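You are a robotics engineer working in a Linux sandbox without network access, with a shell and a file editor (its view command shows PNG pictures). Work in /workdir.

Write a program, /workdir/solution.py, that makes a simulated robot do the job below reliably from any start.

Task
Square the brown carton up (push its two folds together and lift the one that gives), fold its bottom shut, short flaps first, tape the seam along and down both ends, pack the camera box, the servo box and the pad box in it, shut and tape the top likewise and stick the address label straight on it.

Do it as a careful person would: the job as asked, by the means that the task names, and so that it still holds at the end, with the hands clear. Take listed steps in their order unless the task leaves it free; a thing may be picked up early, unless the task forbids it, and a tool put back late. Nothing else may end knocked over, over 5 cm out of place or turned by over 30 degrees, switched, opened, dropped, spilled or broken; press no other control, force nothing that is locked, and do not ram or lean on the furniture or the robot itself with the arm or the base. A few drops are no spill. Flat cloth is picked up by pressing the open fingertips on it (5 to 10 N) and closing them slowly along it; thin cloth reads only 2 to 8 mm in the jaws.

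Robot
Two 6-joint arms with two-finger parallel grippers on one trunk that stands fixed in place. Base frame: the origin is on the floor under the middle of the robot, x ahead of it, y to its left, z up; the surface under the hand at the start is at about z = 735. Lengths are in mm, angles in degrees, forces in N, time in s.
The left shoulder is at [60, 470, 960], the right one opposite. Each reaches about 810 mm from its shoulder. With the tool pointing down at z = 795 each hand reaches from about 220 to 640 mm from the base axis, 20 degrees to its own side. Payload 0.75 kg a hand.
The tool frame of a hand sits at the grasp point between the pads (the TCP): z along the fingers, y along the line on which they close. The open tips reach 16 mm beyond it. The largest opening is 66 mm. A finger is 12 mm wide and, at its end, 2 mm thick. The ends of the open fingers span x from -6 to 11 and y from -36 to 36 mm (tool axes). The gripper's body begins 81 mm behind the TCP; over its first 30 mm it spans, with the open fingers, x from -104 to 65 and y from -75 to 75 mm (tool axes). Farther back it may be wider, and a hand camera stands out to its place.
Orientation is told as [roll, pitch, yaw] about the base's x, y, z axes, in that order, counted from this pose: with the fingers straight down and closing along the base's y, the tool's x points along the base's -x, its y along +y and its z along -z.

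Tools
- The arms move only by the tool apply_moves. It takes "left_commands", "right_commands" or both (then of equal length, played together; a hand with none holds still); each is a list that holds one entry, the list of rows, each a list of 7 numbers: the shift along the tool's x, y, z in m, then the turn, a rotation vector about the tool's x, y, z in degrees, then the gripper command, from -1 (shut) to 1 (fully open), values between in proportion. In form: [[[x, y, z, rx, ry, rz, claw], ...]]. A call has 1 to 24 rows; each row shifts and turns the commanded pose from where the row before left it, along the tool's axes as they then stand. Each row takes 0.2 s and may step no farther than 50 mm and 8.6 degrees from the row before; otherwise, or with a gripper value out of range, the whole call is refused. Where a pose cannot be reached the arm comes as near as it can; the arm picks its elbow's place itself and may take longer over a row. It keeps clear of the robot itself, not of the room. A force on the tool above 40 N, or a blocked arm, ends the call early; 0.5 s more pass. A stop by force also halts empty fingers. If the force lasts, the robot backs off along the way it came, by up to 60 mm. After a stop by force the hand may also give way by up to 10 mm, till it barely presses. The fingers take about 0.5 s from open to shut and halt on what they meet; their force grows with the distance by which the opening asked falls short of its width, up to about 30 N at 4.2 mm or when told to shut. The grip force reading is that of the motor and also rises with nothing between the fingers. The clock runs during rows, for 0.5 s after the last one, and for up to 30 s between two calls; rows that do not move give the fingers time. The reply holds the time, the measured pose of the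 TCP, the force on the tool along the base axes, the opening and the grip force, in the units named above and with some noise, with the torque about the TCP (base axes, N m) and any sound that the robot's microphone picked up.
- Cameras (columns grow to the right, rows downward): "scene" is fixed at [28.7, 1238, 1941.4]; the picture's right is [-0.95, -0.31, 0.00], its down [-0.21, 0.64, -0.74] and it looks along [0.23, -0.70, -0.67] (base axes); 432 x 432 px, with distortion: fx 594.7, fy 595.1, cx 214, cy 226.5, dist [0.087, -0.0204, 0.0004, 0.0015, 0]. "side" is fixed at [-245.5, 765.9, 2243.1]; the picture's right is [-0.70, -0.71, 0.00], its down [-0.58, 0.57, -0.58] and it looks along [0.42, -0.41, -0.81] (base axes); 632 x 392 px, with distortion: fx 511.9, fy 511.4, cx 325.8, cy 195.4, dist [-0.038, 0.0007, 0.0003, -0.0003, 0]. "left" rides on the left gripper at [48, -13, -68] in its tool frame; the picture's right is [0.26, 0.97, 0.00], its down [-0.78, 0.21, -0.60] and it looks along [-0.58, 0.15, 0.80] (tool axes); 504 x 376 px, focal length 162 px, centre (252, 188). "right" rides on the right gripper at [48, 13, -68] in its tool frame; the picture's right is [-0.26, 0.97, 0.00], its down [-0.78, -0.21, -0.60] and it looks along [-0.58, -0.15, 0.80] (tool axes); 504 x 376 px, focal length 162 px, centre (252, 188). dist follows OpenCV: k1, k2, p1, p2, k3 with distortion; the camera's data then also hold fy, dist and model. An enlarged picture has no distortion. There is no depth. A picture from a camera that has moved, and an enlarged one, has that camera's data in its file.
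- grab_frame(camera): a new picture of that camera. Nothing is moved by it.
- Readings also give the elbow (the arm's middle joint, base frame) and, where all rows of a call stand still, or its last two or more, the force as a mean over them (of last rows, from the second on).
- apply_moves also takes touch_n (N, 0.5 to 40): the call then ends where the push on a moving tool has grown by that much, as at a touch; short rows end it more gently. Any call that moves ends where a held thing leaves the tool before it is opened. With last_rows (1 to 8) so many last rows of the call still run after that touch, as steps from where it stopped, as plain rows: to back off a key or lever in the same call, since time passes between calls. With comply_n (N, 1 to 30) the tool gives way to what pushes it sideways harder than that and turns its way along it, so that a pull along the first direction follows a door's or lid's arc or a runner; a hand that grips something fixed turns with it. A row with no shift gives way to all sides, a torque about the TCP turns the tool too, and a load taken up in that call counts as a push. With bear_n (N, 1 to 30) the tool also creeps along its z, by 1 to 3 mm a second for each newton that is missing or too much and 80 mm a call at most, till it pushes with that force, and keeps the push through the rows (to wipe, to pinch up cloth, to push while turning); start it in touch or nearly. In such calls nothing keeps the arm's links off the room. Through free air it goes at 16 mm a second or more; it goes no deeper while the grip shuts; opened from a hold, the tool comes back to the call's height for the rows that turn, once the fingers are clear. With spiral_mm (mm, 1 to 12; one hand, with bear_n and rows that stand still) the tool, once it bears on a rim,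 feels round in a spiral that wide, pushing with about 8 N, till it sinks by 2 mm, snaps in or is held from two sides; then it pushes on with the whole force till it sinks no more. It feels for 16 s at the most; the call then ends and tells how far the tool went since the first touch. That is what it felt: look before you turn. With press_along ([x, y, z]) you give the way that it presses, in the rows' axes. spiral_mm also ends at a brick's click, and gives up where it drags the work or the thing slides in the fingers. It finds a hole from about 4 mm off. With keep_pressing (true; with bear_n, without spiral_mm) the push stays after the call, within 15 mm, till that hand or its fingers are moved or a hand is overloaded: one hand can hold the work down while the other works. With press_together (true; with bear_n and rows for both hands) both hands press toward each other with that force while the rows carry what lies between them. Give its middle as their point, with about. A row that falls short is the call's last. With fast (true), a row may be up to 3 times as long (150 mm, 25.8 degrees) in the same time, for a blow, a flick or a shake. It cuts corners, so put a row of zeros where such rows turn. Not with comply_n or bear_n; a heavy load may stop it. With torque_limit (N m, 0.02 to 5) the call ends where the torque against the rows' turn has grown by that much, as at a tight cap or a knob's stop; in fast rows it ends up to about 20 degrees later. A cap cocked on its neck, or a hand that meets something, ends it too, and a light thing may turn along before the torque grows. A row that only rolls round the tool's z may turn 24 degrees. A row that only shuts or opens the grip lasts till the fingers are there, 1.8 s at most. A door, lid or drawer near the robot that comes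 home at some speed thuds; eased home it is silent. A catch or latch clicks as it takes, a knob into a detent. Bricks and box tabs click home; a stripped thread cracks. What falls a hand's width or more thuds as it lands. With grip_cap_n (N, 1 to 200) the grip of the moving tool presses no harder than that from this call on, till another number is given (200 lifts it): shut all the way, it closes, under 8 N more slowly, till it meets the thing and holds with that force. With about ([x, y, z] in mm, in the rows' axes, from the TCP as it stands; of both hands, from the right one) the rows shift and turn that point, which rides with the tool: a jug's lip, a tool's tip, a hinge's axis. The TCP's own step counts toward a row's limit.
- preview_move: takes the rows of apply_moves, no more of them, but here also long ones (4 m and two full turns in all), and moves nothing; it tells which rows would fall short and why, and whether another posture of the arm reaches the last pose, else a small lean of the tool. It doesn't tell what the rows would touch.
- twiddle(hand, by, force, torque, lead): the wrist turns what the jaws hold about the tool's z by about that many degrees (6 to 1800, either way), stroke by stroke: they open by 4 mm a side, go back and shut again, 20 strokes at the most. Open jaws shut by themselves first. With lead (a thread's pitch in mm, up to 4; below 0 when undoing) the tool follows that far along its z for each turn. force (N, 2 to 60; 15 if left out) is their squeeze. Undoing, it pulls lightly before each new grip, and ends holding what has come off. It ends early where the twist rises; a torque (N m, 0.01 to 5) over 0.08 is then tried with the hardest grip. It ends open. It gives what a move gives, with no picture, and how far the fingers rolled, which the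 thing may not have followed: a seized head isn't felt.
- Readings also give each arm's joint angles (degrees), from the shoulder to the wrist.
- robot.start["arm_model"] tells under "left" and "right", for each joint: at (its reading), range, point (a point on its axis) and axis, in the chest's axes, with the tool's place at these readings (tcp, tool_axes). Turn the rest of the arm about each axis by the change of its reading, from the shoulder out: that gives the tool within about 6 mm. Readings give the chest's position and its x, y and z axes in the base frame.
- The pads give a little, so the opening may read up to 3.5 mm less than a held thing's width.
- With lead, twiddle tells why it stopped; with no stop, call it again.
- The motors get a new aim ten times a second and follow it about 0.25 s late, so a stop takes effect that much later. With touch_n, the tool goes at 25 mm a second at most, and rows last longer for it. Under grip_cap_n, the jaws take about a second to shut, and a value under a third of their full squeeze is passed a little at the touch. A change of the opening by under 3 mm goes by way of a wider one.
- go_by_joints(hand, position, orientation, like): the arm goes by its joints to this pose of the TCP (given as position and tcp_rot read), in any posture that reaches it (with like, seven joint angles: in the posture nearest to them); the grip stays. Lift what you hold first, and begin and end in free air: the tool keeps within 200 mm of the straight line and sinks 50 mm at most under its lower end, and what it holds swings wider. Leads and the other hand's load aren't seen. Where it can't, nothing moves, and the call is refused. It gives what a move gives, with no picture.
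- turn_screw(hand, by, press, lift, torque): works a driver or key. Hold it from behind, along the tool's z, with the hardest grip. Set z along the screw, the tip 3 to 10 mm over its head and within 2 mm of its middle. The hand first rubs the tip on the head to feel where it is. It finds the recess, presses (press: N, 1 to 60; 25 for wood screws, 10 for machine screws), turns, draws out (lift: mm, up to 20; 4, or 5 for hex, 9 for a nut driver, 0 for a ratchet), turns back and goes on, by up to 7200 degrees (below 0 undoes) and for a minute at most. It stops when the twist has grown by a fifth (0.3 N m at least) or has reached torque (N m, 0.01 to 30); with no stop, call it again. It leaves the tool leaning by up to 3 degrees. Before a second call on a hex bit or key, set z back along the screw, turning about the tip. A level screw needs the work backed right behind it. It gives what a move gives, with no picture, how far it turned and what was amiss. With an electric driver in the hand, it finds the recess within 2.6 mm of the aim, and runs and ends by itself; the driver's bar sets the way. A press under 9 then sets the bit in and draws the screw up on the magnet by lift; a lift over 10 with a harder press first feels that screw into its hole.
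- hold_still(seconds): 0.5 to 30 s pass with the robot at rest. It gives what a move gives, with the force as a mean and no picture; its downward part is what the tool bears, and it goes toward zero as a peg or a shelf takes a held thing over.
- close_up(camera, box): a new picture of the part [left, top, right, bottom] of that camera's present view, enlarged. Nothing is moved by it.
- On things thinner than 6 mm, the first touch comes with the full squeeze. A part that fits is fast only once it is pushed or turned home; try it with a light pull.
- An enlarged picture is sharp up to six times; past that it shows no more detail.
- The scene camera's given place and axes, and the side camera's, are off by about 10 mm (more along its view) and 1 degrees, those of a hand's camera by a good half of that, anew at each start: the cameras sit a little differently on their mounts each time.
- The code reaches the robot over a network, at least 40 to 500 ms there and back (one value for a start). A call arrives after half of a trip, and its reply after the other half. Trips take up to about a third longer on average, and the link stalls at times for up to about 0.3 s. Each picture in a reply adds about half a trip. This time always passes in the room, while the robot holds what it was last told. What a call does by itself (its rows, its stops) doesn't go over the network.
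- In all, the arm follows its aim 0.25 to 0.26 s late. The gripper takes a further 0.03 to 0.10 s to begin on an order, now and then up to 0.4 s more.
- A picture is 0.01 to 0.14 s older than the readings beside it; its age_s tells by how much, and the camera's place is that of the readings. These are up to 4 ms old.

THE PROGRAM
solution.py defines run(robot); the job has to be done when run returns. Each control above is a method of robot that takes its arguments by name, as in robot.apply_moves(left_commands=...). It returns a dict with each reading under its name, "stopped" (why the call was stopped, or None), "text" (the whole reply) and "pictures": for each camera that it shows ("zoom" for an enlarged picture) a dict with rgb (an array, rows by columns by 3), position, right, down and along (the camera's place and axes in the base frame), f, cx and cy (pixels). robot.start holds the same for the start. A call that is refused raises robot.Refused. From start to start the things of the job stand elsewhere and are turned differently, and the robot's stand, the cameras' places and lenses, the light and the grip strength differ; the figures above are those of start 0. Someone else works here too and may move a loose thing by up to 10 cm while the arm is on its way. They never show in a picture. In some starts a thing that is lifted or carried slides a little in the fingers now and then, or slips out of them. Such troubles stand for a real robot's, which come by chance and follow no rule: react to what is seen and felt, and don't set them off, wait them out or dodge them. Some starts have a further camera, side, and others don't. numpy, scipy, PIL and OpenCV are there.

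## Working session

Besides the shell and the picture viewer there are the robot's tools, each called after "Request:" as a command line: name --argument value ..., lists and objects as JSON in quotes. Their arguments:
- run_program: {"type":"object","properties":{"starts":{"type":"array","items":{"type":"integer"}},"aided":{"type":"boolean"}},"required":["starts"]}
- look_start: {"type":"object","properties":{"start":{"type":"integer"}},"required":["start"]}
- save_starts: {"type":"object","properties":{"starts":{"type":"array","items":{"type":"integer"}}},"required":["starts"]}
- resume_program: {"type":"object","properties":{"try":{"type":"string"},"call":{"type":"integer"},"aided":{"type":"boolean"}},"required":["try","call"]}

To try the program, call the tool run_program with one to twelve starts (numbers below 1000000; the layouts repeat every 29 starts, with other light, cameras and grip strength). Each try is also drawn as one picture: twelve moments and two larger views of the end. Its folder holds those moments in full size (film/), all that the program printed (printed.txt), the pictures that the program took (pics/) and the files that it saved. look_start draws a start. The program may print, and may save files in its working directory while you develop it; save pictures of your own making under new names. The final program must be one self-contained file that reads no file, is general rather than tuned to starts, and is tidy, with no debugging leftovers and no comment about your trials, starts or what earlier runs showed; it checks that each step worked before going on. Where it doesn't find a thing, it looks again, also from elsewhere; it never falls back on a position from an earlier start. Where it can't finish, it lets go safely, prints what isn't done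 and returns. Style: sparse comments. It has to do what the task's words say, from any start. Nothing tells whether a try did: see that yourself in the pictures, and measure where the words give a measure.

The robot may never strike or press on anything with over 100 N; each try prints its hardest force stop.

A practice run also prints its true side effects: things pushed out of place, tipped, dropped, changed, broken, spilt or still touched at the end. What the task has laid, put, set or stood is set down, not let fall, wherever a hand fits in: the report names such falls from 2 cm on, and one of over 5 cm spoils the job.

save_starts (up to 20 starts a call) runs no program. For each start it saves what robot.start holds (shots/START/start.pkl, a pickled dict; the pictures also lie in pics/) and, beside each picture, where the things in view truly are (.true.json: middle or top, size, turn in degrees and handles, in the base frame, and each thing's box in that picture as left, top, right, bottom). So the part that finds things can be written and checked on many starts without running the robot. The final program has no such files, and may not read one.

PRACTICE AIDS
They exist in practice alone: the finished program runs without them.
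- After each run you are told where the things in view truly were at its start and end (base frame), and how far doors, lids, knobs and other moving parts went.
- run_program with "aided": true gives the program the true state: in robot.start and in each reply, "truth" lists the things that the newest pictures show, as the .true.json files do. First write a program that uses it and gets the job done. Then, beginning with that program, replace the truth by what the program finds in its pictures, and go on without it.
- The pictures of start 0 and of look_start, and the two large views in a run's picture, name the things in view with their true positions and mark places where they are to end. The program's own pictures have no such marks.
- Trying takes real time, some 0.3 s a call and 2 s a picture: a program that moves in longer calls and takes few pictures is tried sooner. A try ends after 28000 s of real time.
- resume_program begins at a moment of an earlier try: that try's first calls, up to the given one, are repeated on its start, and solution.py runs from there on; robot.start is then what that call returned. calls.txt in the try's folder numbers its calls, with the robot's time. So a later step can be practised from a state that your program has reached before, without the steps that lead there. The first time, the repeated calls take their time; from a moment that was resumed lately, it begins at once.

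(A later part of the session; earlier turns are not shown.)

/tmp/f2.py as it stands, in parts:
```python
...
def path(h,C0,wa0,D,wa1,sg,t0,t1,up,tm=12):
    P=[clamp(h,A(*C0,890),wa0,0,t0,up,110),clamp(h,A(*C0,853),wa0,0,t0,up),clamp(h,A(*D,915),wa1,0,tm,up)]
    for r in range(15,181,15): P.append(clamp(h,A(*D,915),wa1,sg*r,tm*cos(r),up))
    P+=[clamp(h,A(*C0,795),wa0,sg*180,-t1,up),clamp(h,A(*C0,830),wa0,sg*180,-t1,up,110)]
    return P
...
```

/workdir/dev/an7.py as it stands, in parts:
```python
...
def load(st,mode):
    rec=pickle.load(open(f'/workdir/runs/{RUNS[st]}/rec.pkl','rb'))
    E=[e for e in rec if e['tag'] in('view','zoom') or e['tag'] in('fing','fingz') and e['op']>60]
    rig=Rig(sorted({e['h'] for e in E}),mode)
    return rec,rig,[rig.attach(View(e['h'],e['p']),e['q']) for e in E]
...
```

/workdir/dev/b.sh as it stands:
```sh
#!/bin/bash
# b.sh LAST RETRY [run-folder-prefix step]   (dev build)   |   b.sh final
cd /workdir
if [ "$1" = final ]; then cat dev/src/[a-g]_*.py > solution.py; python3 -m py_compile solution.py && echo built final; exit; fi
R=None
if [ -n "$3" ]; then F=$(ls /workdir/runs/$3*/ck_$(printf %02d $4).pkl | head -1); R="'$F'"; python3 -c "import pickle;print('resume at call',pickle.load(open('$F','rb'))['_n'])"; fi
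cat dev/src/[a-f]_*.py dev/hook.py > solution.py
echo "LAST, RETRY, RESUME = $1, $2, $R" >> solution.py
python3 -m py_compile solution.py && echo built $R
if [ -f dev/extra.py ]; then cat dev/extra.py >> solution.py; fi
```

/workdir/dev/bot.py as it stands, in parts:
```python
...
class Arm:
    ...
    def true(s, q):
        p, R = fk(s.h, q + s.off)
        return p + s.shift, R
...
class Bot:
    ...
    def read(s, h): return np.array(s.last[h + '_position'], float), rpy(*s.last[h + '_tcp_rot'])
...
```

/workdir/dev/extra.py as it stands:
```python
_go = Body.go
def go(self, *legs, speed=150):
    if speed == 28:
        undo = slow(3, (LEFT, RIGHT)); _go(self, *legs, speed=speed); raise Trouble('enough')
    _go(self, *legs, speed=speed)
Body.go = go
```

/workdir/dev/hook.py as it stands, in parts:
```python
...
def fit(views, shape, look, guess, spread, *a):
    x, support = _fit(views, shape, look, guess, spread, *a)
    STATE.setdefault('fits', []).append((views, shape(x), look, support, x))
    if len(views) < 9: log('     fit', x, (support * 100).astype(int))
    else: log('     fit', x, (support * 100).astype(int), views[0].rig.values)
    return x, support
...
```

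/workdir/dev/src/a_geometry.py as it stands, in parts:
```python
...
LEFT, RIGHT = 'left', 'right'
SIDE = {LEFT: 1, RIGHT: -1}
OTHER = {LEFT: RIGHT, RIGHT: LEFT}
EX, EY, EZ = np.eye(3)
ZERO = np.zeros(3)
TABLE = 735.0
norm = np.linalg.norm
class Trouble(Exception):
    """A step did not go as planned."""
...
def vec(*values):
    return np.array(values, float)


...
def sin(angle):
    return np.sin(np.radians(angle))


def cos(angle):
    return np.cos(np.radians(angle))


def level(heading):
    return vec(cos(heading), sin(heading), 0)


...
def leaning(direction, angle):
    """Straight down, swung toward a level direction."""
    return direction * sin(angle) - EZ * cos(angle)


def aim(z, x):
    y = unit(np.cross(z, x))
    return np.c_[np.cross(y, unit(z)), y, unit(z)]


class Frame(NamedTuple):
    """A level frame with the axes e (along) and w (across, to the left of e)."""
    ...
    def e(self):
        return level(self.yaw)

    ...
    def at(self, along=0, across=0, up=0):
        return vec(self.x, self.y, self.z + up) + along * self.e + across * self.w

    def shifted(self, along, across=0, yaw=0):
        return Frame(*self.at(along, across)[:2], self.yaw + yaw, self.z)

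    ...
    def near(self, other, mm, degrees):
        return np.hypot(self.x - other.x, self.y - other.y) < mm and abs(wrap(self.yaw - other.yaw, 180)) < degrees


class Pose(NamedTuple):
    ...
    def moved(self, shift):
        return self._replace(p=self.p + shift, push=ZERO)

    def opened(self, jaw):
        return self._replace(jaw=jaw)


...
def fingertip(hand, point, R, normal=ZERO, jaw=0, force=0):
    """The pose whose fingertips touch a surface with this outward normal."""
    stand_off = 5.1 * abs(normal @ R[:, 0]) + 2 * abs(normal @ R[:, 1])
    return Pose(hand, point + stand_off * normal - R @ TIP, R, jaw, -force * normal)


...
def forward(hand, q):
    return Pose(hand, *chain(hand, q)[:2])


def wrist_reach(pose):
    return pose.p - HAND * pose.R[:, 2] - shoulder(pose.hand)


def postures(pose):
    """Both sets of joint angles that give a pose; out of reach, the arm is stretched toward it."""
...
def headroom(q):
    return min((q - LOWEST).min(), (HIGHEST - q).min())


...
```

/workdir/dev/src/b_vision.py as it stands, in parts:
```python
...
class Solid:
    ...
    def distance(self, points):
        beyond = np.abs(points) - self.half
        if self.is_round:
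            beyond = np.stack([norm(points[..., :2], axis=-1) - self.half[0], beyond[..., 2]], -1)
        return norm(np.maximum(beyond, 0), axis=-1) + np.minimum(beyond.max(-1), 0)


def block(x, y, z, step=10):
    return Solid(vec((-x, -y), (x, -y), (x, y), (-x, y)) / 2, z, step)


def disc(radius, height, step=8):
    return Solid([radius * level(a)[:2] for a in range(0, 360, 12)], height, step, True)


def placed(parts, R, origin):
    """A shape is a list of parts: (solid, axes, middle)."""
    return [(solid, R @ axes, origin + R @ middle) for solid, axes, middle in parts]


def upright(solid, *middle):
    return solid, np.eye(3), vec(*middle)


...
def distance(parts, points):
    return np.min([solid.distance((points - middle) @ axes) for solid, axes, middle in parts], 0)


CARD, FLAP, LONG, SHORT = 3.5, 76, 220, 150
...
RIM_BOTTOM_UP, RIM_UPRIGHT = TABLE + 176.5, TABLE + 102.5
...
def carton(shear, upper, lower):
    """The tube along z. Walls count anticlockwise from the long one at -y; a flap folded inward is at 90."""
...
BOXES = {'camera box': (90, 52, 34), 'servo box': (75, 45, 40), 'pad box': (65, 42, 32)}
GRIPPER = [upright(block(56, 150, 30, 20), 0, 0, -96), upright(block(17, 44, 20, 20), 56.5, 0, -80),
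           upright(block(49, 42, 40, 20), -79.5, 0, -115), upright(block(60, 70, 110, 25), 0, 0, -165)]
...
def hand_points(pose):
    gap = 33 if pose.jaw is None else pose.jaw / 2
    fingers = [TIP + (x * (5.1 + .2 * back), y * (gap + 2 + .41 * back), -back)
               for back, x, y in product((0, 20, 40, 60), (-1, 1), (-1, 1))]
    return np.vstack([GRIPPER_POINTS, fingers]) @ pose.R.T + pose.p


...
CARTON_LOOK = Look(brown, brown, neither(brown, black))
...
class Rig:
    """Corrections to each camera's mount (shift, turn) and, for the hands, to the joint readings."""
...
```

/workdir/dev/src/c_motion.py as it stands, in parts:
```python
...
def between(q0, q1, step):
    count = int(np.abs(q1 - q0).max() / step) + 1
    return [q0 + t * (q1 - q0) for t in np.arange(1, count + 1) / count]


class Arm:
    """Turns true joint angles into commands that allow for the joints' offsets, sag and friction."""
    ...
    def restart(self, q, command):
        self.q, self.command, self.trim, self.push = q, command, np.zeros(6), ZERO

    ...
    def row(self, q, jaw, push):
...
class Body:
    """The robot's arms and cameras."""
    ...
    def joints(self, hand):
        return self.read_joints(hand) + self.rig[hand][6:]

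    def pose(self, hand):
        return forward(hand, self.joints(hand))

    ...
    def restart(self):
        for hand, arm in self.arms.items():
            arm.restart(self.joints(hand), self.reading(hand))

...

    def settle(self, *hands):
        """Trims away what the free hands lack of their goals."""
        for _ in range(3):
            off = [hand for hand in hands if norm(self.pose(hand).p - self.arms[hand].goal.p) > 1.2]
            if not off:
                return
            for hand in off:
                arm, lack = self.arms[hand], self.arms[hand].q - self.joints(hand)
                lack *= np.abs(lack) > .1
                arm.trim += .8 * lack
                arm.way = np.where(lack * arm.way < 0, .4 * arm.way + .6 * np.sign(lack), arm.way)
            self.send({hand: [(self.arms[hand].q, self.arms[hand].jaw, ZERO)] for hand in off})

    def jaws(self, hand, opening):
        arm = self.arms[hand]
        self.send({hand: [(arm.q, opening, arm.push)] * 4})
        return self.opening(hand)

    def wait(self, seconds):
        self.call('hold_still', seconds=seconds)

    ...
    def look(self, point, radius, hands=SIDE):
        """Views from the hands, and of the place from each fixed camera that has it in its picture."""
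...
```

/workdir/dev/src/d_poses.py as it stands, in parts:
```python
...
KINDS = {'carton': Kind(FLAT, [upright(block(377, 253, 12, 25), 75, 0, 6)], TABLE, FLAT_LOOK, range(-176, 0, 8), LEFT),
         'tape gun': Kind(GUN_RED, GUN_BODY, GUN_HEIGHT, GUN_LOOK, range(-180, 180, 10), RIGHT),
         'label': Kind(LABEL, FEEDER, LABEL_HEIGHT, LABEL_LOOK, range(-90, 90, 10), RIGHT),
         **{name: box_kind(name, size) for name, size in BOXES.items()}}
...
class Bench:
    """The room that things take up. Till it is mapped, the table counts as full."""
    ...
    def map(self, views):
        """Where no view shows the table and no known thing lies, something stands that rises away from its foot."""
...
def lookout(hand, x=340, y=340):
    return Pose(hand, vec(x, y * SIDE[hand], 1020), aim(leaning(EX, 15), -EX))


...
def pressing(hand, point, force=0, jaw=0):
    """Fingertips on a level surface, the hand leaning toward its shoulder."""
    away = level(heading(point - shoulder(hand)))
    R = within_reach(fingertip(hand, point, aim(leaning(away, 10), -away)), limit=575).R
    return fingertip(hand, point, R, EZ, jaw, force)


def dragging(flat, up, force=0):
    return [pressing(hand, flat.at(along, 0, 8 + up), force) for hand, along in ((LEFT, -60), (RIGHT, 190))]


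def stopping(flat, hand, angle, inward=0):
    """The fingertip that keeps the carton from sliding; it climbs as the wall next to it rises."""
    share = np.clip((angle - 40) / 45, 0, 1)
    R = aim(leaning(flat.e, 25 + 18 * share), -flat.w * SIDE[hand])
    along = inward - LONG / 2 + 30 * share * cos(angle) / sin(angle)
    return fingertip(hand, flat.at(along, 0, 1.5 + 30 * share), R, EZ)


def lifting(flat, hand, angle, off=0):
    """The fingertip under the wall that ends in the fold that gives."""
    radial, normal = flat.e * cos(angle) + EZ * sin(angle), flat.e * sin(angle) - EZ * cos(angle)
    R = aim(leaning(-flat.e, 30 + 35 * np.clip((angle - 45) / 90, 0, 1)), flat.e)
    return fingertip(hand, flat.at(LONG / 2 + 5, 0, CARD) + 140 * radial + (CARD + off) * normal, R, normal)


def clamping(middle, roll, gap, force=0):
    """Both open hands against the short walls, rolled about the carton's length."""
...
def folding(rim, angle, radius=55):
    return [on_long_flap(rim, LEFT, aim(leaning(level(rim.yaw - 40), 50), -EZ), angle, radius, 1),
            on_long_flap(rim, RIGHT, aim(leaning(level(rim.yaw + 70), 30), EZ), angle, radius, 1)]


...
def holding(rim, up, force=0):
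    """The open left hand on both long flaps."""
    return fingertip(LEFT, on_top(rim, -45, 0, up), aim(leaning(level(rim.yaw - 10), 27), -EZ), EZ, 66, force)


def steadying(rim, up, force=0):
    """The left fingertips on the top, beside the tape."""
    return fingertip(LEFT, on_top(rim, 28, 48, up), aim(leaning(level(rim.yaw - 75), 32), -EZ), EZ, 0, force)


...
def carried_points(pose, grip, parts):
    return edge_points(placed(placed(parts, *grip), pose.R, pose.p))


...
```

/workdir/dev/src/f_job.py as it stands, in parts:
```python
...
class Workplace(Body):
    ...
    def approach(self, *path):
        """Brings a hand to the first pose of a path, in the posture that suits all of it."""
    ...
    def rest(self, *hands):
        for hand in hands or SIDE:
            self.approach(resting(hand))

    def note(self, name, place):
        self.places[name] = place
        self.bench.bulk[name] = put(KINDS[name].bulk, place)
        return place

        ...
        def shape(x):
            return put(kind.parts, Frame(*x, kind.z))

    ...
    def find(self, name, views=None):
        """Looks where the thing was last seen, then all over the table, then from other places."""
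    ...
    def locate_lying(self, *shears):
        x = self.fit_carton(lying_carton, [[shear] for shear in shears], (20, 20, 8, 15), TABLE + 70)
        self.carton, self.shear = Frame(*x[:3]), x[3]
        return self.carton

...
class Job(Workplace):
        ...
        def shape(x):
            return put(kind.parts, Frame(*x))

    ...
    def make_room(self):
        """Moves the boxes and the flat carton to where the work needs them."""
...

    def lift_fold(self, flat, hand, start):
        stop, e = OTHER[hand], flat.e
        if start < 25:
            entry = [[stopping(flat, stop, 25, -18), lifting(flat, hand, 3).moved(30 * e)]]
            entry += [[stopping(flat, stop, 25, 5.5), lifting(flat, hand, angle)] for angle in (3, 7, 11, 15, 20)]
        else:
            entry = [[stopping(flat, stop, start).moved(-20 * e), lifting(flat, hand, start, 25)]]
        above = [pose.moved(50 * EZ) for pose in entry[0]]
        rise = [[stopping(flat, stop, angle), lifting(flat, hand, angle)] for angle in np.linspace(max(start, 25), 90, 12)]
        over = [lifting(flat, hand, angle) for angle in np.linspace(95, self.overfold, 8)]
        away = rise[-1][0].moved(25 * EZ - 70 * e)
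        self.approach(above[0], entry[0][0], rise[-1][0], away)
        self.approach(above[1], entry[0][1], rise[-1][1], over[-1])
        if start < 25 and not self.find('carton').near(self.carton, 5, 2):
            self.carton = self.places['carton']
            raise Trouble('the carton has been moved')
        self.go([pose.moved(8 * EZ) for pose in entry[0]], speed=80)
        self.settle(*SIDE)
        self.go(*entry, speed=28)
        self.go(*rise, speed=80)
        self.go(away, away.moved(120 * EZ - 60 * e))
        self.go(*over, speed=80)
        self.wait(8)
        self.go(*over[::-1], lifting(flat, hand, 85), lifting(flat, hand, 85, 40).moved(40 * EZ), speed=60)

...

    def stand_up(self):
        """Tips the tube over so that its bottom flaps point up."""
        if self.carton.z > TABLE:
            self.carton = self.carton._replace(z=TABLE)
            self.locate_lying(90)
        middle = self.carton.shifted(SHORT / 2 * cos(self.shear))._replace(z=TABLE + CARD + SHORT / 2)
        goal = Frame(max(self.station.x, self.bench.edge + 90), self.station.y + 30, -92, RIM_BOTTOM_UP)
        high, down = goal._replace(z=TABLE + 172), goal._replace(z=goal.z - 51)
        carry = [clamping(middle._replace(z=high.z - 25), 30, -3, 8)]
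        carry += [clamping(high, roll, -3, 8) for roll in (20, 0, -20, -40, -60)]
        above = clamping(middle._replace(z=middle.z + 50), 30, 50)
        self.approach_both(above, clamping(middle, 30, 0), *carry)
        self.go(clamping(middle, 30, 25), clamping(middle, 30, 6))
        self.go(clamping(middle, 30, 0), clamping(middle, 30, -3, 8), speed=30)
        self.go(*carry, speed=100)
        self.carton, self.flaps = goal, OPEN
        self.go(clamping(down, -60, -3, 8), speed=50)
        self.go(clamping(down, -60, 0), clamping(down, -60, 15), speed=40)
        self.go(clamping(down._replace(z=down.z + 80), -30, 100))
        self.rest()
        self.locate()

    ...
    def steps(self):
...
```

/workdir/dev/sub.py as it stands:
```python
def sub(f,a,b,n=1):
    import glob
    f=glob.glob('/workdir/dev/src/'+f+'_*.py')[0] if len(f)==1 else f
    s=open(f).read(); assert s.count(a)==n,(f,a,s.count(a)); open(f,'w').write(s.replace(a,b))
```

View /tmp/m.png

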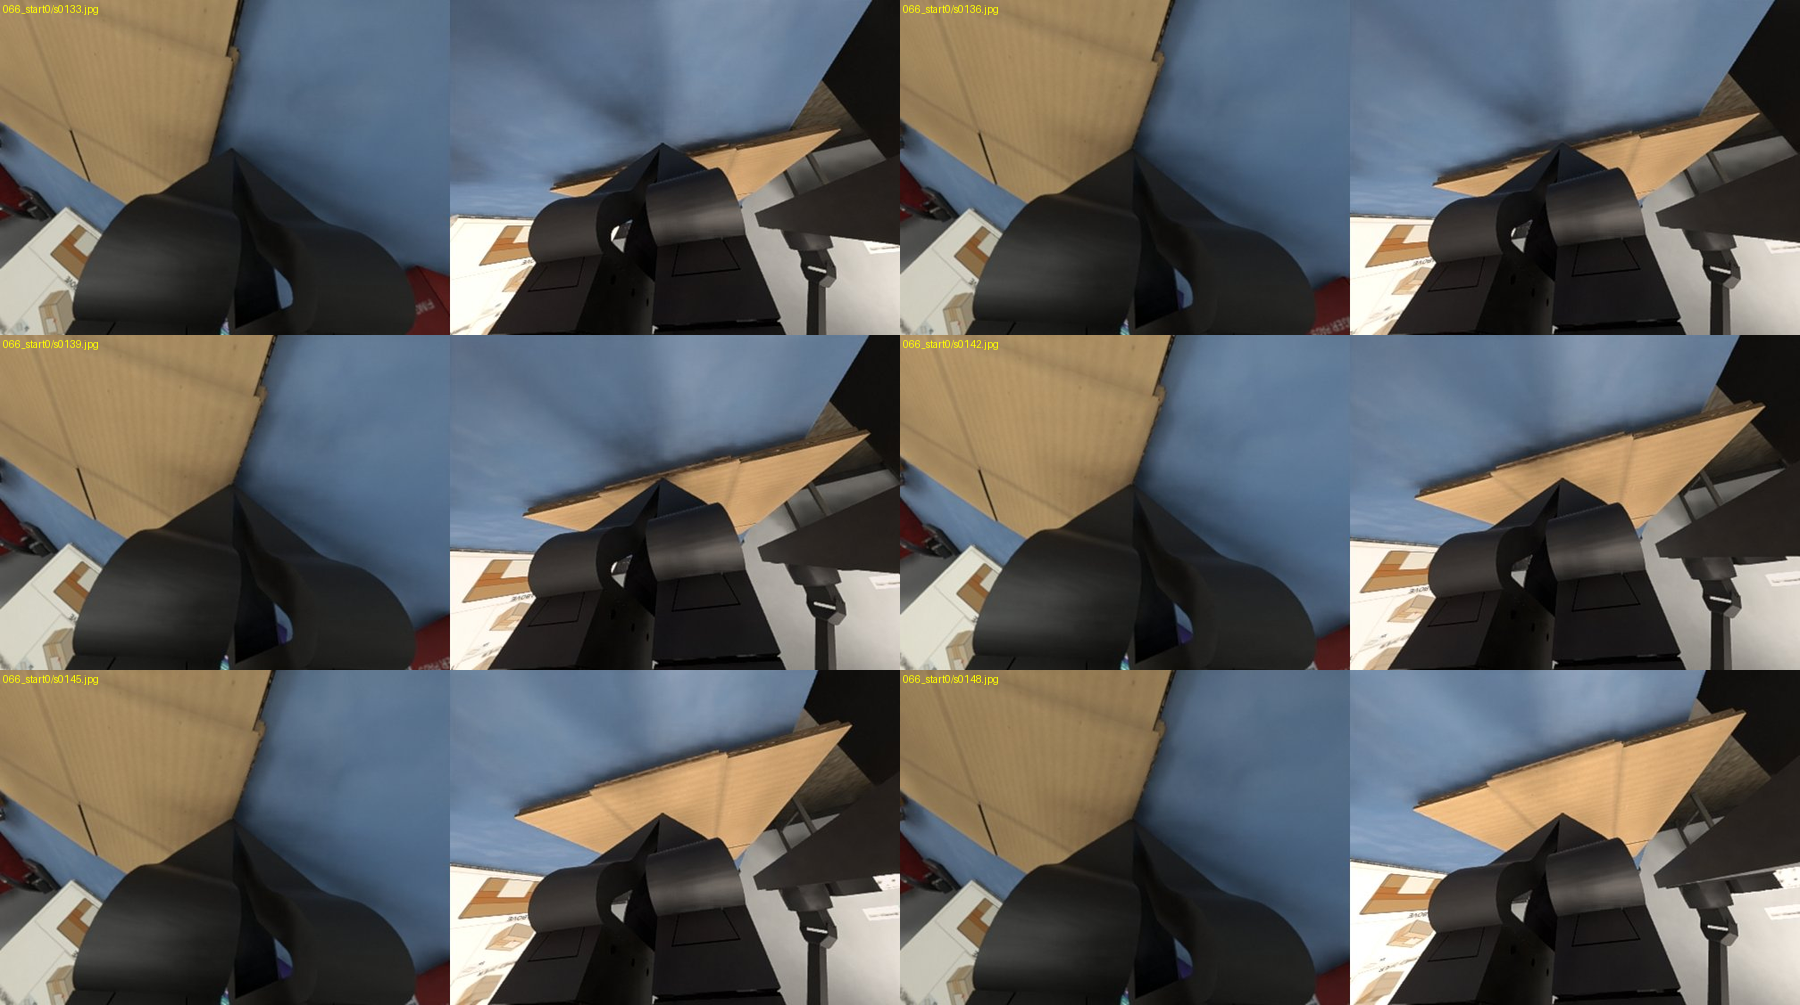

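```bash
cd /workdir; rm dev/extra.py; python3 - <<'E'
import sys,re; sys.path.insert(0,'dev')
from sub import sub
s=open('dev/src/c_motion.py').read()
a=s.index('    def settle('); b=s.index('    def jaws(')
s=s[:a]+'''    def trim(self, *hands):
        """Lets the next moves make up for what the free hands now lack of their goals."""
        for hand in hands:
            self.arms[hand].trim += .9 * (self.arms[hand].q - self.joints(hand))

'''+s[b:]
open('dev/src/c_motion.py','w').write(s)
s=open('dev/src/f_job.py').read().replace('self.settle(','self.trim(')
a=s.index('    def lift_fold('); b=s.index('    def stand_up(')
s=s[:a]+'''    def reach_for_folds(self, flat, hand, entry):
        above = [pose.moved(50 * EZ) for pose in entry]
        self.approach(above[0], entry[0], stopping(flat, OTHER[hand], 90).moved(25 * EZ - 70 * flat.e))
        self.approach(above[1], entry[1], lifting(flat, hand, 90), lifting(flat, hand, self.overfold))

    def pry(self, hand):
        """Pushes the folds together and lifts the one on this hand's side; tells whether it gives."""
        self.make_room()
        flat, stop = self.carton if hand == RIGHT else self.carton.shifted(SHORT, 0, 180), OTHER[hand]
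        apart = [stopping(flat, stop, 0, -18), lifting(flat, hand, 2.5).moved(30 * flat.e)]
        squeeze = [[stopping(flat, stop, 0, 7), lifting(flat, hand, angle)] for angle in (2.5, 2.5, 7, 11, 15, 20, 25)]
        self.reach_for_folds(flat, hand, apart)
        if not self.find('carton').near(self.carton, 5, 2):
            return False
        self.go([pose.moved(10 * EZ) for pose in apart], speed=60)
        self.trim(*SIDE)
        self.go(apart, *squeeze, speed=28)
        x, support = fit(self.look(flat.at(75, 0, 30), 300), lying_carton, CARTON_LOOK, (*flat[:3], 22), (4, 4, 2, 15))
        if x[3] < 12 or support.max() < .4:
            self.go(*squeeze[:1:-1], apart, [pose.moved(60 * EZ) for pose in apart], speed=60)
            self.rest()
            self.find('carton')
            return False
        self.bend_tube(flat, hand, 25)
        return True

    def bend_tube(self, flat, hand, start):
        """Raises the wall and bends the tube past square, so that it springs back to square."""
        rise = [[stopping(flat, OTHER[hand], angle), lifting(flat, hand, angle)] for angle in np.linspace(start + 3, 90, 12)]
        over = [lifting(flat, hand, angle) for angle in np.linspace(95, self.overfold, 8)]
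        away = rise[-1][0].moved(25 * EZ - 70 * flat.e)
        self.go(*rise, speed=80)
        self.carton, self.shear = flat._replace(yaw=self.carton.yaw), 90
        self.go(away, away.moved(120 * EZ - 60 * flat.e))
        self.go(*over, speed=80)
        self.wait(8)
        self.go(*over[::-1], lifting(flat, hand, 85), lifting(flat, hand, 85, 40).moved(40 * EZ), speed=60)

    def square(self):
        for hand in RIGHT, RIGHT, LEFT, RIGHT, RIGHT, LEFT, RIGHT:
            if sin(self.shear) > .3:
                hand = RIGHT if self.shear < 90 else LEFT
                flat, start = self.carton.shifted(0, 0, 180 * (hand == LEFT)), 90 - abs(self.shear - 90)
                entry = [stopping(flat, OTHER[hand], start, -20), lifting(flat, hand, max(start - 12, 3))]
                self.reach_for_folds(flat, hand, entry)
                self.go(entry, speed=60)
                self.bend_tube(flat, hand, start - 3)
            elif not self.pry(hand):
                continue
            self.rest()
            self.locate_lying(90, 60, 30, 120, 2)
            if abs(self.shear - 90) < 5:
                return
            if sin(self.shear) > .8:
                self.overfold = np.clip(self.overfold - (self.shear - 90) * -SIDE[hand], 115, 160)
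        raise Trouble('the carton does not stay square')

'''+s[b:]
open('dev/src/f_job.py','w').write(s)
sub('d',"return [pressing(hand, flat.at(along, 0, 8 + up), force) for hand, along in ((LEFT, -60), (RIGHT, 190))]",
 "return [pressing(hand, flat.at(along, 0, top + up), force) for hand, along, top in ((LEFT, -60, 9), (RIGHT, 190, 12.5))]")
sub('d',"flat.at(along, 0, 1.5 + 30 * share)","flat.at(along, 0, .5 + 30 * share)")
E
dev/b.sh 20 0 065 3
```

```text
resume at call 119
built '/workdir/runs/065_start0/ck_03.pkl'
```

Request:
resume_program --try "065_start0" --call 119 --aided true

```text
start 0: the program ran to its end; ended at 146 s after 1 calls; force stops 0; side effects: none; picture: runs/067_start0/film.png
truly, at the start (base frame, mm): brown carton middle [361.0, 96.0, 737.0], turned -94.0 degrees; camera box middle [613.0, 236.0, 752.0], turned 89.0 degrees; brown carton inside top [317.0, 99.0, 813.0], turned -94.0 degrees; servo box middle [523.0, 282.0, 755.0], turned -104.0 degrees; pad box middle [439.0, 391.0, 751.0], turned 6.0 degrees; address label middle [498.0, -450.0, 810.0], turned -100.0 degrees; ball of twine middle [435.0, 520.0, 770.0], turned -90.0 degrees; brown carton back bottom flap middle [261.0, -47.0, 746.0], turned to 0.0 degrees (shut 90.0, open 0.0); brown carton back wall middle [350.0, -54.0, 746.0], turned to 178.0 degrees (shut 90.0, open 0.0); brown carton left wall middle [364.0, 131.0, 743.0], turned to 2.0 degrees (shut 90.0, open 0.0); brown carton left top flap middle [449.0, 124.0, 743.0], turned to 0.0 degrees (shut 90.0, open 0.0); brown carton back top flap middle [438.0, -61.0, 746.0], turned to 0.0 degrees (shut 90.0, open 0.0); brown carton front bottom flap middle [273.0, 103.0, 737.0], turned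 to 0.0 degrees (shut 90.0, open 0.0); brown carton left bottom flap middle [279.0, 137.0, 743.0], turned to 0.0 degrees (shut 90.0, open 0.0); brown carton front top flap middle [450.0, 89.0, 737.0], turned to 0.0 degrees (shut 90.0, open 0.0); red tape gun middle [433.0, -275.0, 764.0], turned -5.0 degrees
truly, at the end (base frame, mm): brown carton middle [368.0, 131.0, 737.0], turned -98.0 degrees; camera box middle [603.0, 317.0, 752.0], turned 96.0 degrees; brown carton inside top [324.0, 137.0, 813.0], turned -98.0 degrees; servo box middle [523.0, 282.0, 755.0], turned -104.0 degrees; pad box middle [439.0, 391.0, 751.0], turned 6.0 degrees; address label middle [498.0, -450.0, 810.0], turned -100.0 degrees; red tape gun middle [433.0, -275.0, 764.0], turned -5.0 degrees; brown carton left bottom flap middle [289.0, 177.0, 743.0], turned to 0.0 degrees (shut 90.0, open 0.0); brown carton left wall middle [373.0, 166.0, 743.0], turned to 2.0 degrees (shut 90.0, open 0.0); brown carton front bottom flap middle [280.0, 143.0, 737.0], turned to 0.1 degrees (shut 90.0, open 0.0); ball of twine middle [435.0, 520.0, 770.0], turned -90.0 degrees; brown carton left top flap middle [457.0, 155.0, 743.0], turned to 0.0 degrees (shut 90.0, open 0.0); label feeder middle [531.0, -456.0, 772.0], turned -100.0 degrees; brown carton front top flap middle [456.0, 119.0, 737.0], turned to 0.1 degrees (shut 90.0, open 0.0); brown carton right wall middle [344.0, -53.0, 739.0], turned to 2.0 degrees (shut 90.0, open 0.0); brown carton right bottom flap middle [260.0, -41.0, 739.0], turned to 0.0 degrees (shut 90.0, open 0.0)
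truly, parts that move: brown carton back bottom flap turns from 90 (shut) to 0 (open) degrees: 0 at the start, 0 to 0 on the way, 0 at the end; brown carton back wall turns from 90 (shut) to 0 (open) degrees: 178 at the start, 178 to 178 on the way, 178 at the end; brown carton left wall turns from 90 (shut) to 0 (open) degrees: 2 at the start, 2 to 2 on the way, 2 at the end; brown carton left top flap turns from 90 (shut) to 0 (open) degrees: 0 at the start, 0 to 0 on the way, 0 at the end; brown carton back top flap turns from 90 (shut) to 0 (open) degrees: 0 at the start, 0 to 0 on the way, 0 at the end; brown carton front bottom flap turns from 90 (shut) to 0 (open) degrees: 0 at the start, 0 to 0.1 on the way, 0.1 at the end; brown carton left bottom flap turns from 90 (shut) to 0 (open) degrees: 0 at the start, 0 to 0 on the way, 0 at the end; brown carton front top flap turns from 90 (shut) to 0 (open) degrees: 0 at the start, 0 to 0.1 on the way, 0.1 at the end
solution.py:874: RuntimeWarning: invalid value encountered in scalar divide
  along = inward - LONG / 2 + 30 * share * cos(angle) / sin(angle)
```

```bash
cd /workdir; dev/L 067
```

```text
## 067_start0/log.txt
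===== 3 square the carton, call 119, 142s, cpu 1
   plan_flat  (369 133 -97.0)
   plan_box pad box (441 395 7.1)
   plan_box camera box (604 322 96.2)
   plan_box servo box (526 286 77.8)
===== CRASH Traceback (most recent call last):
  File "solution.py", line 1824, in run
    try: job.attempt(logged, *args) if RETRY else logged(*args)
                                                  ~~~~~~^^^^^^^
  File "solution.py", line 1822, in logged
    try: return step(*a)
                ~~~~^^^^
  File "solution.py", line 1387, in square
    elif not self.pry(hand):
             ~~~~~~~~^^^^^^
  File "solution.py", line 1351, in pry
    self.reach_for_folds(flat, hand, apart)
    ~~~~~~~~~~~~~~~~~~~~^^^^^^^^^^^^^^^^^^^
  File "solution.py", line 1342, in reach_for_folds
    self.approach(above[0], entry[0], stopping(flat, OTHER[hand], 90).moved(25 * EZ - 70 * flat.e))
    ~~~~~~~~~~~~~^^^^^^^^^^^^^^^^^^^^^^^^^^^^^^^^^^^^^^^^^^^^^^^^^^^^^^^^^^^^^^^^^^^^^^^^^^^^^^^^^^
  File "solution.py", line 1111, in approach
    self.travel(hand, easiest_posture(path)[1], self.bench.gap)
                      ~~~~~~~~~~~~~~~^^^^^^
  File "solution.py", line 196, in easiest_posture
    count = int(max(norm(b.p - a.p) / 60, norm(swing) / 15)) + 1
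            ~~~^^^^^^^^^^^^^^^^^^^^^^^^^^^^^^^^^^^^^^^^^^^^^
ValueError: cannot convert float NaN to integer
```

```bash
cd /workdir; cat dev/lay.py; python3 - <<'E'
import sys,re; sys.path.insert(0,'dev')
from sub import sub
sub('d','''    share = np.clip((angle - 40) / 45, 0, 1)
    R = aim(leaning(flat.e, 25 + 18 * share), -flat.w * SIDE[hand])
    along = inward - LONG / 2 + 30 * share * cos(angle) / sin(angle)
    return fingertip(hand, flat.at(along, 0, .5 + 30 * share), R, EZ)''','''    share = np.clip((angle - 40) / 45, 0, 1)
    R = aim(leaning(flat.e, 25 + 18 * share), -flat.w * SIDE[hand])
    along, up = 30 * share * level(angle)[:2]
    return fingertip(hand, flat.at(inward - LONG / 2 + along, 0, .5 + up), R, EZ)''')
E
python3 -c "
import json;print(json.load(open('/workdir/shots/3/pics/000_scene.true.json')))" | cut -c1-1500
```

```text
import json,glob,sys
for n in range(19):
    T={}
    for f in glob.glob(f'/workdir/shots/{n}/pics/*.true.json'):
        for t in json.load(open(f))['things']: T[t['name']]=t
    print(n,'side' if glob.glob(f'/workdir/shots/{n}/pics/*side.png') else '    ',' '.join(f"{k.split()[-2 if 'box' in k and k!='box file' else -1][:5]}({t['centre'][0]:.0f},{t['centre'][1]:.0f},{t['yaw']:.0f})" for k,t in sorted(T.items()) if 'yaw' in t and 'centre' in t))
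{'time_s': 0.0, 'things': [{'name': 'brown carton', 'centre': [396.0, 57.0, 737.0], 'size': [220.0, 101.0, 4.0], 'yaw': -76.0, 'tilt': 0, 'foot_top_z': [735.0, 738.0], 'box': [183, 299, 236, 307]}, {'name': 'camera box', 'centre': [627.0, 90.0, 752.0], 'size': [90.0, 52.0, 34.0], 'yaw': 59.0, 'tilt': 0, 'foot_top_z': [735.0, 769.0], 'box': [87, 219, 137, 261]}, {'name': 'brown carton inside', 'top': [353.0, 46.0, 813.0], 'size': [208.0, 138.0], 'yaw': -76.0}, {'name': 'servo box', 'centre': [348.0, 297.0, 755.0], 'size': [75.0, 45.0, 40.0], 'yaw': -35.0, 'tilt': 0, 'foot_top_z': [735.0, 775.0], 'box': [170, 328, 213, 382]}, {'name': 'pad box', 'centre': [458.0, 318.0, 751.0], 'size': [65.0, 42.0, 32.0], 'yaw': 67.0, 'tilt': 0, 'foot_top_z': [735.0, 767.0], 'box': [110, 324, 153, 367]}, {'name': 'address label', 'centre': [378.0, -461.0, 810.0], 'size': [76.0, 100.0, 0.0], 'yaw': -71.0, 'tilt': 0, 'foot_top_z': [809.0, 811.0], 'box': [278, 102, 318, 120]}, {'name': 'brown carton back bottom flap', 'centre': [346.0, -110.0, 746.0], 'handles': [[326.0, -152.0, 746.0]], 'moves': 'turns', 'axis': [0.24, -0.97, 0.0], 'pivot': [383.0, -101.0, 746.0], 'now': 0.0, 'shut_open': [90.0, 0.0], 'box': [243, 185, 280, 252]}, {'name': 'brown carton back wall', 'centre': [432.0, -88.0, 746.0], 'moves': 'turns', 'axis': [-0.97, -0.24, 0.0], 'pivot': [459.0, -195.0, 744.0], 'now': 178.0, 'shut_open': [90.0, 0.0], 'box': [196, 180, 253, 250]}, {'name': 'brown carton front bottom flap', 'centre':
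```

```bash
cd /workdir; cat > dev/dry2.py <<'E'
import sys, json, glob, traceback
src = ''.join(open(f).read() for f in sorted(glob.glob('/workdir/dev/src/[a-f]_*.py')))
open('/tmp/dry_src.py','w').write(src); exec(compile(src, '/tmp/dry_src.py', 'exec'))
np.set_printoptions(precision=0, suppress=True)
def layout(n):
    T = {}
    for f in glob.glob(f'/workdir/shots/{n}/pics/*.true.json'):
        for t in json.load(open(f))['things']: T[t['name']] = t
    g = lambda k, d: (*T[k]['centre'][:2], T[k]['yaw']) if k in T else d
    P = {'carton': g('brown carton', (435, 105, -90)), 'tape gun': g('red tape gun', (450, -270, 2)), 'label': g('address label', None), **{b: g(b, None) for b in BOXES}}
    P['label'] = (*P['label'][:2], P['label'][2] + 90)
    tw = g('ball of twine', None)
    return {k: Frame(*v, KINDS[k].z) for k, v in P.items()}, tw, (tw[0] - 200 if tw else np.clip(P['carton'][0] - 200, 185, 335))
fit = lambda views, shape, look, guess, *a, **k: (vec(*guess), vec(.9, .9))
class Dry(Job):
    def __init__(s, n):
        s.true, s.tw, s.edge = layout(n); s.rig = Rig(SIDE); s.arms = {h: Arm(h, s.rig) for h in SIDE}; s.t = 0
        Body.__init__ = lambda *a: None; Job.__init__(s, None); s.heard = type('H', (list,), dict(clear=lambda s: None))(['rip', 'snap']); s.worst = {}
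        for h in SIDE: s.arms[h].restart(postures(lookout(h))[0], lookout(h))
    def joints(s, h): return s.arms[h].q
    def opening(s, h):
        f = sys._getframe(2).f_locals
        return s.arms[h].jaw or (f['width'] - 1.5 if 'width' in f else 21)
    def watch(s, h, q, kind):
        a = s.arms[h]; p = forward(h, q).opened(a.jaw); pts = hand_points(p); ign = ['carton'] if kind == 'go' else []
        if h in s.held: name, grip = s.held[h]; pts = np.vstack([pts, carried_points(p, grip, KINDS[name].bulk)[::3]]); ign.append(name)
        o = s.arms[OTHER[h]].goal
        G = {k: distance(v, pts).min() for k, v in s.bench.bulk.items() if k not in ign and k != 'robot'}; G['other'] = distance(placed(GRIPPER, o.R, o.p), pts).min()
        G['reach'] = 606 - norm(wrist_reach(p)); G['limit'] = headroom(q) + 3
        for k, v in G.items():
            if v < 4:
                fr = [f.name for f in traceback.extract_stack() if f.filename == '/tmp/dry_src.py' and f.name not in ('go', 'travel', 'approach', 'swing', '<genexpr>', 'approach_both', 'roll', 'jaws')]
                key = (fr[-1] if fr else '', h[0], kind, k); s.worst[key] = min(s.worst.get(key, 9), v)
    def send(s, tracks):
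        for i in range(len(next(iter(tracks.values())))):
            for h, t in tracks.items(): s.arms[h].row(*t[i])
            for h in tracks:
                if i % 2 == 0: s.watch(h, s.arms[h].q, 'go')
            s.t += .2
    def jump(s, h, q):
        for k in between(s.arms[h].q, q, 5): s.watch(h, k, 'jump')
        s.arms[h].restart(q, forward(h, q)); s.t += 2; return True
    def call(s, *a, **k): pass
    def look(s, *a): return []
    def view(s, *a): return None
    def calibrate(s): s.note('carton', s.true['carton']); return []
    def find(s, name, views=None): return s.note(name, s.places.get(name) or s.true[name])
    def fit_carton(s, shape, guesses, *a): x = vec(*s.carton[:3], *guesses[0]); s.bench.bulk['carton'] = shape(x); return x
    def in_hand(s, *a): return ZERO
def fake_map(b, views):
    del b.bulk['unknown']; b.edge = job.edge
    b.bulk['sheet'] = [upright(block(100, 380, 250, 100), job.edge + 460, 0, 860)]
    if job.tw: b.bulk['twine'] = [upright(disc(40, 70), *job.tw[:2], 770)]
Bench.map = fake_map
EXPECT = {('grip_gun', 'tape gun'), ('lower_gun', 'tape gun'), ('slide_box', 'box'), ('pack', 'box'), ('stick_label', 'label')}
for n in map(int, sys.argv[1:]):
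    job = Dry(n); out = []
    for i, (name, step, *args) in enumerate(job.steps()):
        before = dict(job.places); job.worst = {}
        try: step(*args)
        except Trouble as e: out.append(f'{i} TROUBLE {e} {[f"{f.name}:{f.lineno}" for f in traceback.extract_tb(e.__traceback__)][1:3]}'); break
        moved = [f'{k.split()[0]}->({v.x:.0f},{v.y:.0f})' for k, v in job.places.items() if k in before and not v.near(before[k], 3, 2)]
        w = [f'{"/".join(k)}={v:.0f}' for k, v in job.worst.items() if not (k[2] == 'go' and any(k[0] == a and b in k[3] for a, b in EXPECT))]
        if moved or w: out.append(f'{i} ' + ' '.join(moved + w))
    print(f'## {n} edge {job.edge:.0f} station {job.station[:3]} {job.t:.0f}s | ' + ' | '.join(out), flush=True)
E
time python3 dev/dry2.py 0 1
```

```text
## 0 edge 235 station (380, -30, -40) 524s | 2 carton->(370,120) camera->(596,395) slide_box/l/jump/sheet=-14 slide_box/l/go/sheet=-14 | 8 end_tape/r/go/other=-0 | 11 spread_long_flaps/l/jump/reach=0 spread_long_flaps/l/go/reach=1 rest/l/jump/reach=3 | 17 end_tape/r/go/other=-0 | 18 stick_label/l/jump/reach=0 stick_label/l/go/reach=2
## 1 edge 212 station (380, -30, -40) 58s | 1 tape->(511,-167) nudge_gun/r/go/sheet=-44 lower_gun/r/go/label=-3 | 2 pad->(546,416) | 4 TROUBLE the right hand cannot reach [368.   2. 897.] ['stand_up:1411', 'go:689']
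real	0m25.896s
user	0m25.741s
sys	0m0.317s
```

```bash
cd /workdir; sed -i 's/job.edge + 460, 0, 860/max(job.edge + 500, 780), 0, 860/' dev/dry2.py; (python3 dev/dry2.py 1 2 3 4 5 6 7 8 9 > /tmp/d1 2>&1 & python3 dev/dry2.py 10 11 12 13 14 15 16 17 18 > /tmp/d2 2>&1; wait); cat /tmp/d1 /tmp/d2 | cut -c1-600
```

```text
## 1 edge 212 station (380, 0, -34) 58s | 1 tape->(529,-162) lower_gun/r/go/label=1 | 2 pad->(546,416) | 4 TROUBLE the right hand cannot reach [368.  18. 897.] ['stand_up:1411', 'go:689']
## 2 edge 235 station (380, 0, -34) 522s | 2 carton->(370,210) camera->(475,428) | 8 end_tape/r/go/other=-5 | 17 end_tape/r/go/other=-0
## 3 edge 285 station (380, 0, -34) 534s | 2 carton->(410,120) camera->(607,279) pad->(528,318) | 8 end_tape/r/go/other=-5 | 17 end_tape/r/go/other=-0
## 4 edge 335 station (420, -40, -40) 181s | 1 tape->(562,-217) lower_gun/r/go/label=-3 | 2 carton->(450,165) camera->(609,468) | 8 TROUBLE the left hand cannot reach [485.  37. 981.] ['tape:1588', 'go:689']
## 5 edge 185 station (380, 0, -34) 532s | 2 carton->(370,120) camera->(378,388) pad->(560,230) | 8 end_tape/r/go/other=-5 | 17 end_tape/r/go/other=-0
## 6 edge 335 station (420, -40, -40) 165s | 2 carton->(450,180) pad->(605,354) | 8 TROUBLE the left hand cannot reach [485.  37. 981.] ['tape:1588', 'go:689']
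## 7 edge 235 station (380, 0, -34) 527s | 2 carton->(370,105) pad->(436,405) | 8 end_tape/r/go/other=-5 | 17 end_tape/r/go/other=-0
## 8 edge 335 station (420, -40, -40) 180s | 2 carton->(450,165) camera->(614,330) servo->(507,418) pad->(610,432) | 8 TROUBLE the left hand cannot reach [485.  37. 981.] ['tape:1588', 'go:689']
## 9 edge 335 station (390, 0, -34) 546s | 1 tape->(541,-164) | 2 carton->(430,180) camera->(539,417) pad->(600,483) | 8 end_tape/r/go/other=-5 | 17 end_tape/r/go/other=-0
## 10 edge 235 station (380, 0, -34) 540s | 1 tape->(444,-222) lower_gun/r/go/label=-5 | 2 carton->(430,165) pad->(373,338) | 8 grip_gun/r/go/label=-5 end_tape/r/go/other=-5 lower_gun/r/go/label=-5 | 17 grip_gun/r/go/label=-5 end_tape/r/go/other=-0 lower_gun/r/go/label=-5
## 11 edge 235 station (380, 0, -34) 524s | 2 carton->(390,180) camera->(508,343) | 8 end_tape/r/go/other=-5 | 17 end_tape/r/go/other=-0
## 12 edge 185 station (380, 0, -34) 528s | 2 carton->(370,120) servo->(292,300) pad->(323,437) | 8 end_tape/r/go/other=-5 | 17 end_tape/r/go/other=-0
## 13 edge 285 station (380, 0, -34) 524s | 2 carton->(410,120) pad->(608,382) | 8 end_tape/r/go/other=-5 | 17 end_tape/r/go/other=-0
## 14 edge 235 station (380, 0, -34) 532s | 2 carton->(370,150) camera->(477,317) pad->(590,352) | 8 end_tape/r/go/other=-5 | 17 end_tape/r/go/other=-0
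## 15 edge 242 station (380, 0, -34) 525s | 2 carton->(390,120) servo->(327,306) | 8 end_tape/r/go/other=-5 | 17 end_tape/r/go/other=-0
## 16 edge 235 station (380, 0, -34) 538s | 2 carton->(430,120) camera->(365,356) servo->(284,276) pad->(556,294) | 8 end_tape/r/go/other=-5 | 17 end_tape/r/go/other=-0
## 17 edge 235 station (380, 0, -34) 525s | 2 carton->(390,120) camera->(454,397) | 8 end_tape/r/go/other=-5 | 17 end_tape/r/go/other=-0
## 18 edge 235 station (380, 0, -34) 535s | 2 carton->(370,150) camera->(497,407) | 8 end_tape/r/go/other=-5 | 14 pad->(537,193) | 17 end_tape/r/go/other=-0
```

```bash
cd /workdir; cat > /tmp/r.py <<'E'
import sys; sys.argv=sys.argv[:1]
exec(open('/workdir/dev/dry2.py').read())
def show(p): 
    print(p.hand, p.p, 'reach %.0f'%norm(wrist_reach(p)), postures(p)[0], postures(p)[1][3:])
for flat in Frame(412,195,-110), Frame(370,135,-98), Frame(450,165,-90), Frame(370,120,-80):
  middle=flat._replace(z=TABLE+78); high=Frame(380,30,-92,TABLE+172)
  for leg in [clamping(middle._replace(z=middle.z+50),30,50), clamping(middle._replace(z=high.z-25),30,-3)]+[clamping(high,r,-3) for r in (20,-20,-60)]: show(leg[1])
  print()
for leg in [clamping(middle._replace(z=middle.z+50),30,50), clamping(middle._replace(z=high.z-25),30,-3)]+[clamping(high,r,-3) for r in (20,-20,-60)]: show(leg[0])
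for st in Frame(420,-40,-40,RIM_BOTTOM_UP),Frame(420,-40,-40,RIM_UPRIGHT),Frame(380,0,-34,RIM_BOTTOM_UP):
  for p in holding(st,90),holding(st,0),steadying(st,60).moved(70*st.w-40*st.e),steadying(st,30),steadying(st,0),*folding(st,94),*folding(st,-70,90): show(p)
  print()
E
python3 /tmp/r.py
```

```text
right [347.  26. 869.] reach 403 [  64.   30.  108. -146.   21.  -61.] [ 34. -21. 119.]
right [365.  76. 888.] reach 456 [  65.   35.   94. -122.   14.  -86.] [ 58. -14.  94.]
right [373. -98. 914.] reach 346 [ 38.  14. 122. 102.  31.  30.] [ -78.  -31. -150.]
right [378. -98. 914.] reach 412 [ 30.  24. 105.  73.  56.  86.] [-107.  -56.  -94.]
right [382. -98. 911.] reach 463 [ 26.  38.  92.  75.  82. 116.] [-105.  -82.  -64.]

right [341. -44. 869.] reach 339 [ 53.  22. 123. 162.  26. -23.] [-18. -26. 157.]
right [349.   9. 888.] reach 387 [ 57.  25. 112. 164.  18. -23.] [-16. -18. 157.]
right [373. -98. 914.] reach 346 [ 38.  14. 122. 102.  31.  30.] [ -78.  -31. -150.]
right [378. -98. 914.] reach 412 [ 30.  24. 105.  73.  56.  86.] [-107.  -56.  -94.]
right [382. -98. 911.] reach 463 [ 26.  38.  92.  75.  82. 116.] [-105.  -82.  -64.]

right [446. -16. 869.] reach 439 [ 41.  35.  98. 110.  27.  17.] [ -70.  -27. -163.]
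right [446.  37. 888.] reach 476 [46. 38. 88. 98. 21. 33.] [ -82.  -21. -147.]
right [373. -98. 914.] reach 346 [ 38.  14. 122. 102.  31.  30.] [ -78.  -31. -150.]
right [378. -98. 914.] reach 412 [ 30.  24. 105.  73.  56.  86.] [-107.  -56.  -94.]
right [382. -98. 911.] reach 463 [ 26.  38.  92.  75.  82. 116.] [-105.  -82.  -64.]

right [398. -59. 869.] reach 392 [ 38.  28. 111. 105.  38.  12.] [ -75.  -38. -168.]
right [389.  -7. 888.] reach 420 [ 44.  29. 103. 102.  32.  20.] [ -78.  -32. -160.]
right [373. -98. 914.] reach 346 [ 38.  14. 122. 102.  31.  30.] [ -78.  -31. -150.]
right [378. -98. 914.] reach 412 [ 30.  24. 105.  73.  56.  86.] [-107.  -56.  -94.]
right [382. -98. 911.] reach 463 [ 26.  38.  92.  75.  82. 116.] [-105.  -82.  -64.]

left [335. 298. 869.] reach 191 [  6.   6. 154. 114.  51. -15.] [-66. -51. 165.]
left [344. 245. 888.] reach 214 [ 20.   4. 150. 123.  42. -10.] [-57. -42. 170.]
left [382. 158. 914.] reach 330 [ 27.  12. 125.  92.  41.  30.] [ -88.  -41. -150.]
left [387. 158. 914.] reach 406 [ 22.  23. 107.  67.  65.  81.] [-113.  -65.  -99.]
left [391. 158. 911.] reach 461 [ 19.  38.  92.  68.  90. 113.] [-112.  -90.  -67.]
left [ 382.   -7. 1021.] reach 541 [57. 26. 65. -4. 62.  8.] [ 176.  -62. -172.]
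left [382.  -7. 931.] reach 508 [57. 29. 77. -4. 47.  9.] [ 176.  -47. -171.]
left [489.  64. 991.] reach 601 [ 33.  52.  26.  32.  96. -77.] [-148.  -96.  103.]
left [475. -15. 961.] reach 626 [ 40.  63.  11.  31.  96. -69.] [-149.  -96.  111.]
left [475. -15. 931.] reach 619 [ 40.  66.  11.  31.  93. -70.] [-149.  -93.  110.]
left [432. -13. 926.] reach 488 [ 44.  32.  84.  55.  33. -75.] [-125.  -33.  105.]
right [397. -62. 925.] reach 459 [  55.   21.   93.  -19.   40. -143.] [161. -40.  37.]
left [523.  96. 948.] reach 504 [ 27.  32.  79.  54.  49. -83.] [-126.  -49.   97.]
right [ 306. -170.  949.] reach 338 [  57.   -5.  123.  -23.   37. -137.] [157. -37.  43.]

left [382.  -7. 947.] reach 513 [57. 28. 76. -4. 50.  9.] [ 176.  -50. -171.]
left [382.  -7. 857.] reach 491 [57. 35. 83. -5. 36. 11.] [ 175.  -36. -169.]
left [489.  64. 917.] reach 580 [ 33.  50.  45.  32.  82. -85.] [-148.  -82.   95.]
left [475. -15. 887.] reach 610 [ 40.  70.  11.  31.  90. -72.] [-149.  -90.  108.]
left [475. -15. 857.] reach 606 [ 40.  72.  11.  31.  87. -74.] [-149.  -87.  106.]
left [432. -13. 852.] reach 480 [ 44.  39.  87.  70.  29. -93.] [-110.  -29.   87.]
right [397. -62. 851.] reach 442 [  55.   28.   98.  -25.   30. -136.] [155. -30.  44.]
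left [523.  96. 874.] reach 492 [ 27.  39.  83.  63.  43. -95.] [-117.  -43.   85.]
right [ 306. -170.  875.] reach 309 [  57.    4.  130.  -36.   23. -122.] [144. -23.  58.]

left [ 339.   29. 1021.] reach 496 [61. 15. 81. -9. 58. 20.] [ 171.  -58. -160.]
left [339.  29. 931.] reach 459 [ 61.  20.  93. -11.  42.  23.] [ 169.  -42. -157.]
left [438. 111. 991.] reach 527 [ 32.  27.  70.  32.  77. -83.] [-148.  -77.   97.]
left [432.  30. 961.] reach 557 [ 40.  38.  58.  31.  74. -75.] [-149.  -74.  105.]
left [432.  30. 931.] reach 548 [ 40.  39.  62.  32.  70. -78.] [-148.  -70.  102.]
left [389.  28. 926.] reach 422 [ 46.  21. 103.  66.  23. -83.] [-114.  -23.   97.]
right [360. -24. 925.] reach 466 [  61.   22.   91.  -19.   41. -144.] [161. -41.  36.]
left [469. 146. 948.] reach 423 [ 26.  18. 103.  62.  40. -91.] [-118.  -40.   89.]
right [ 280. -141.  949.] reach 344 [  63.   -4.  122.  -22.   37. -139.] [158. -37.  41.]
```

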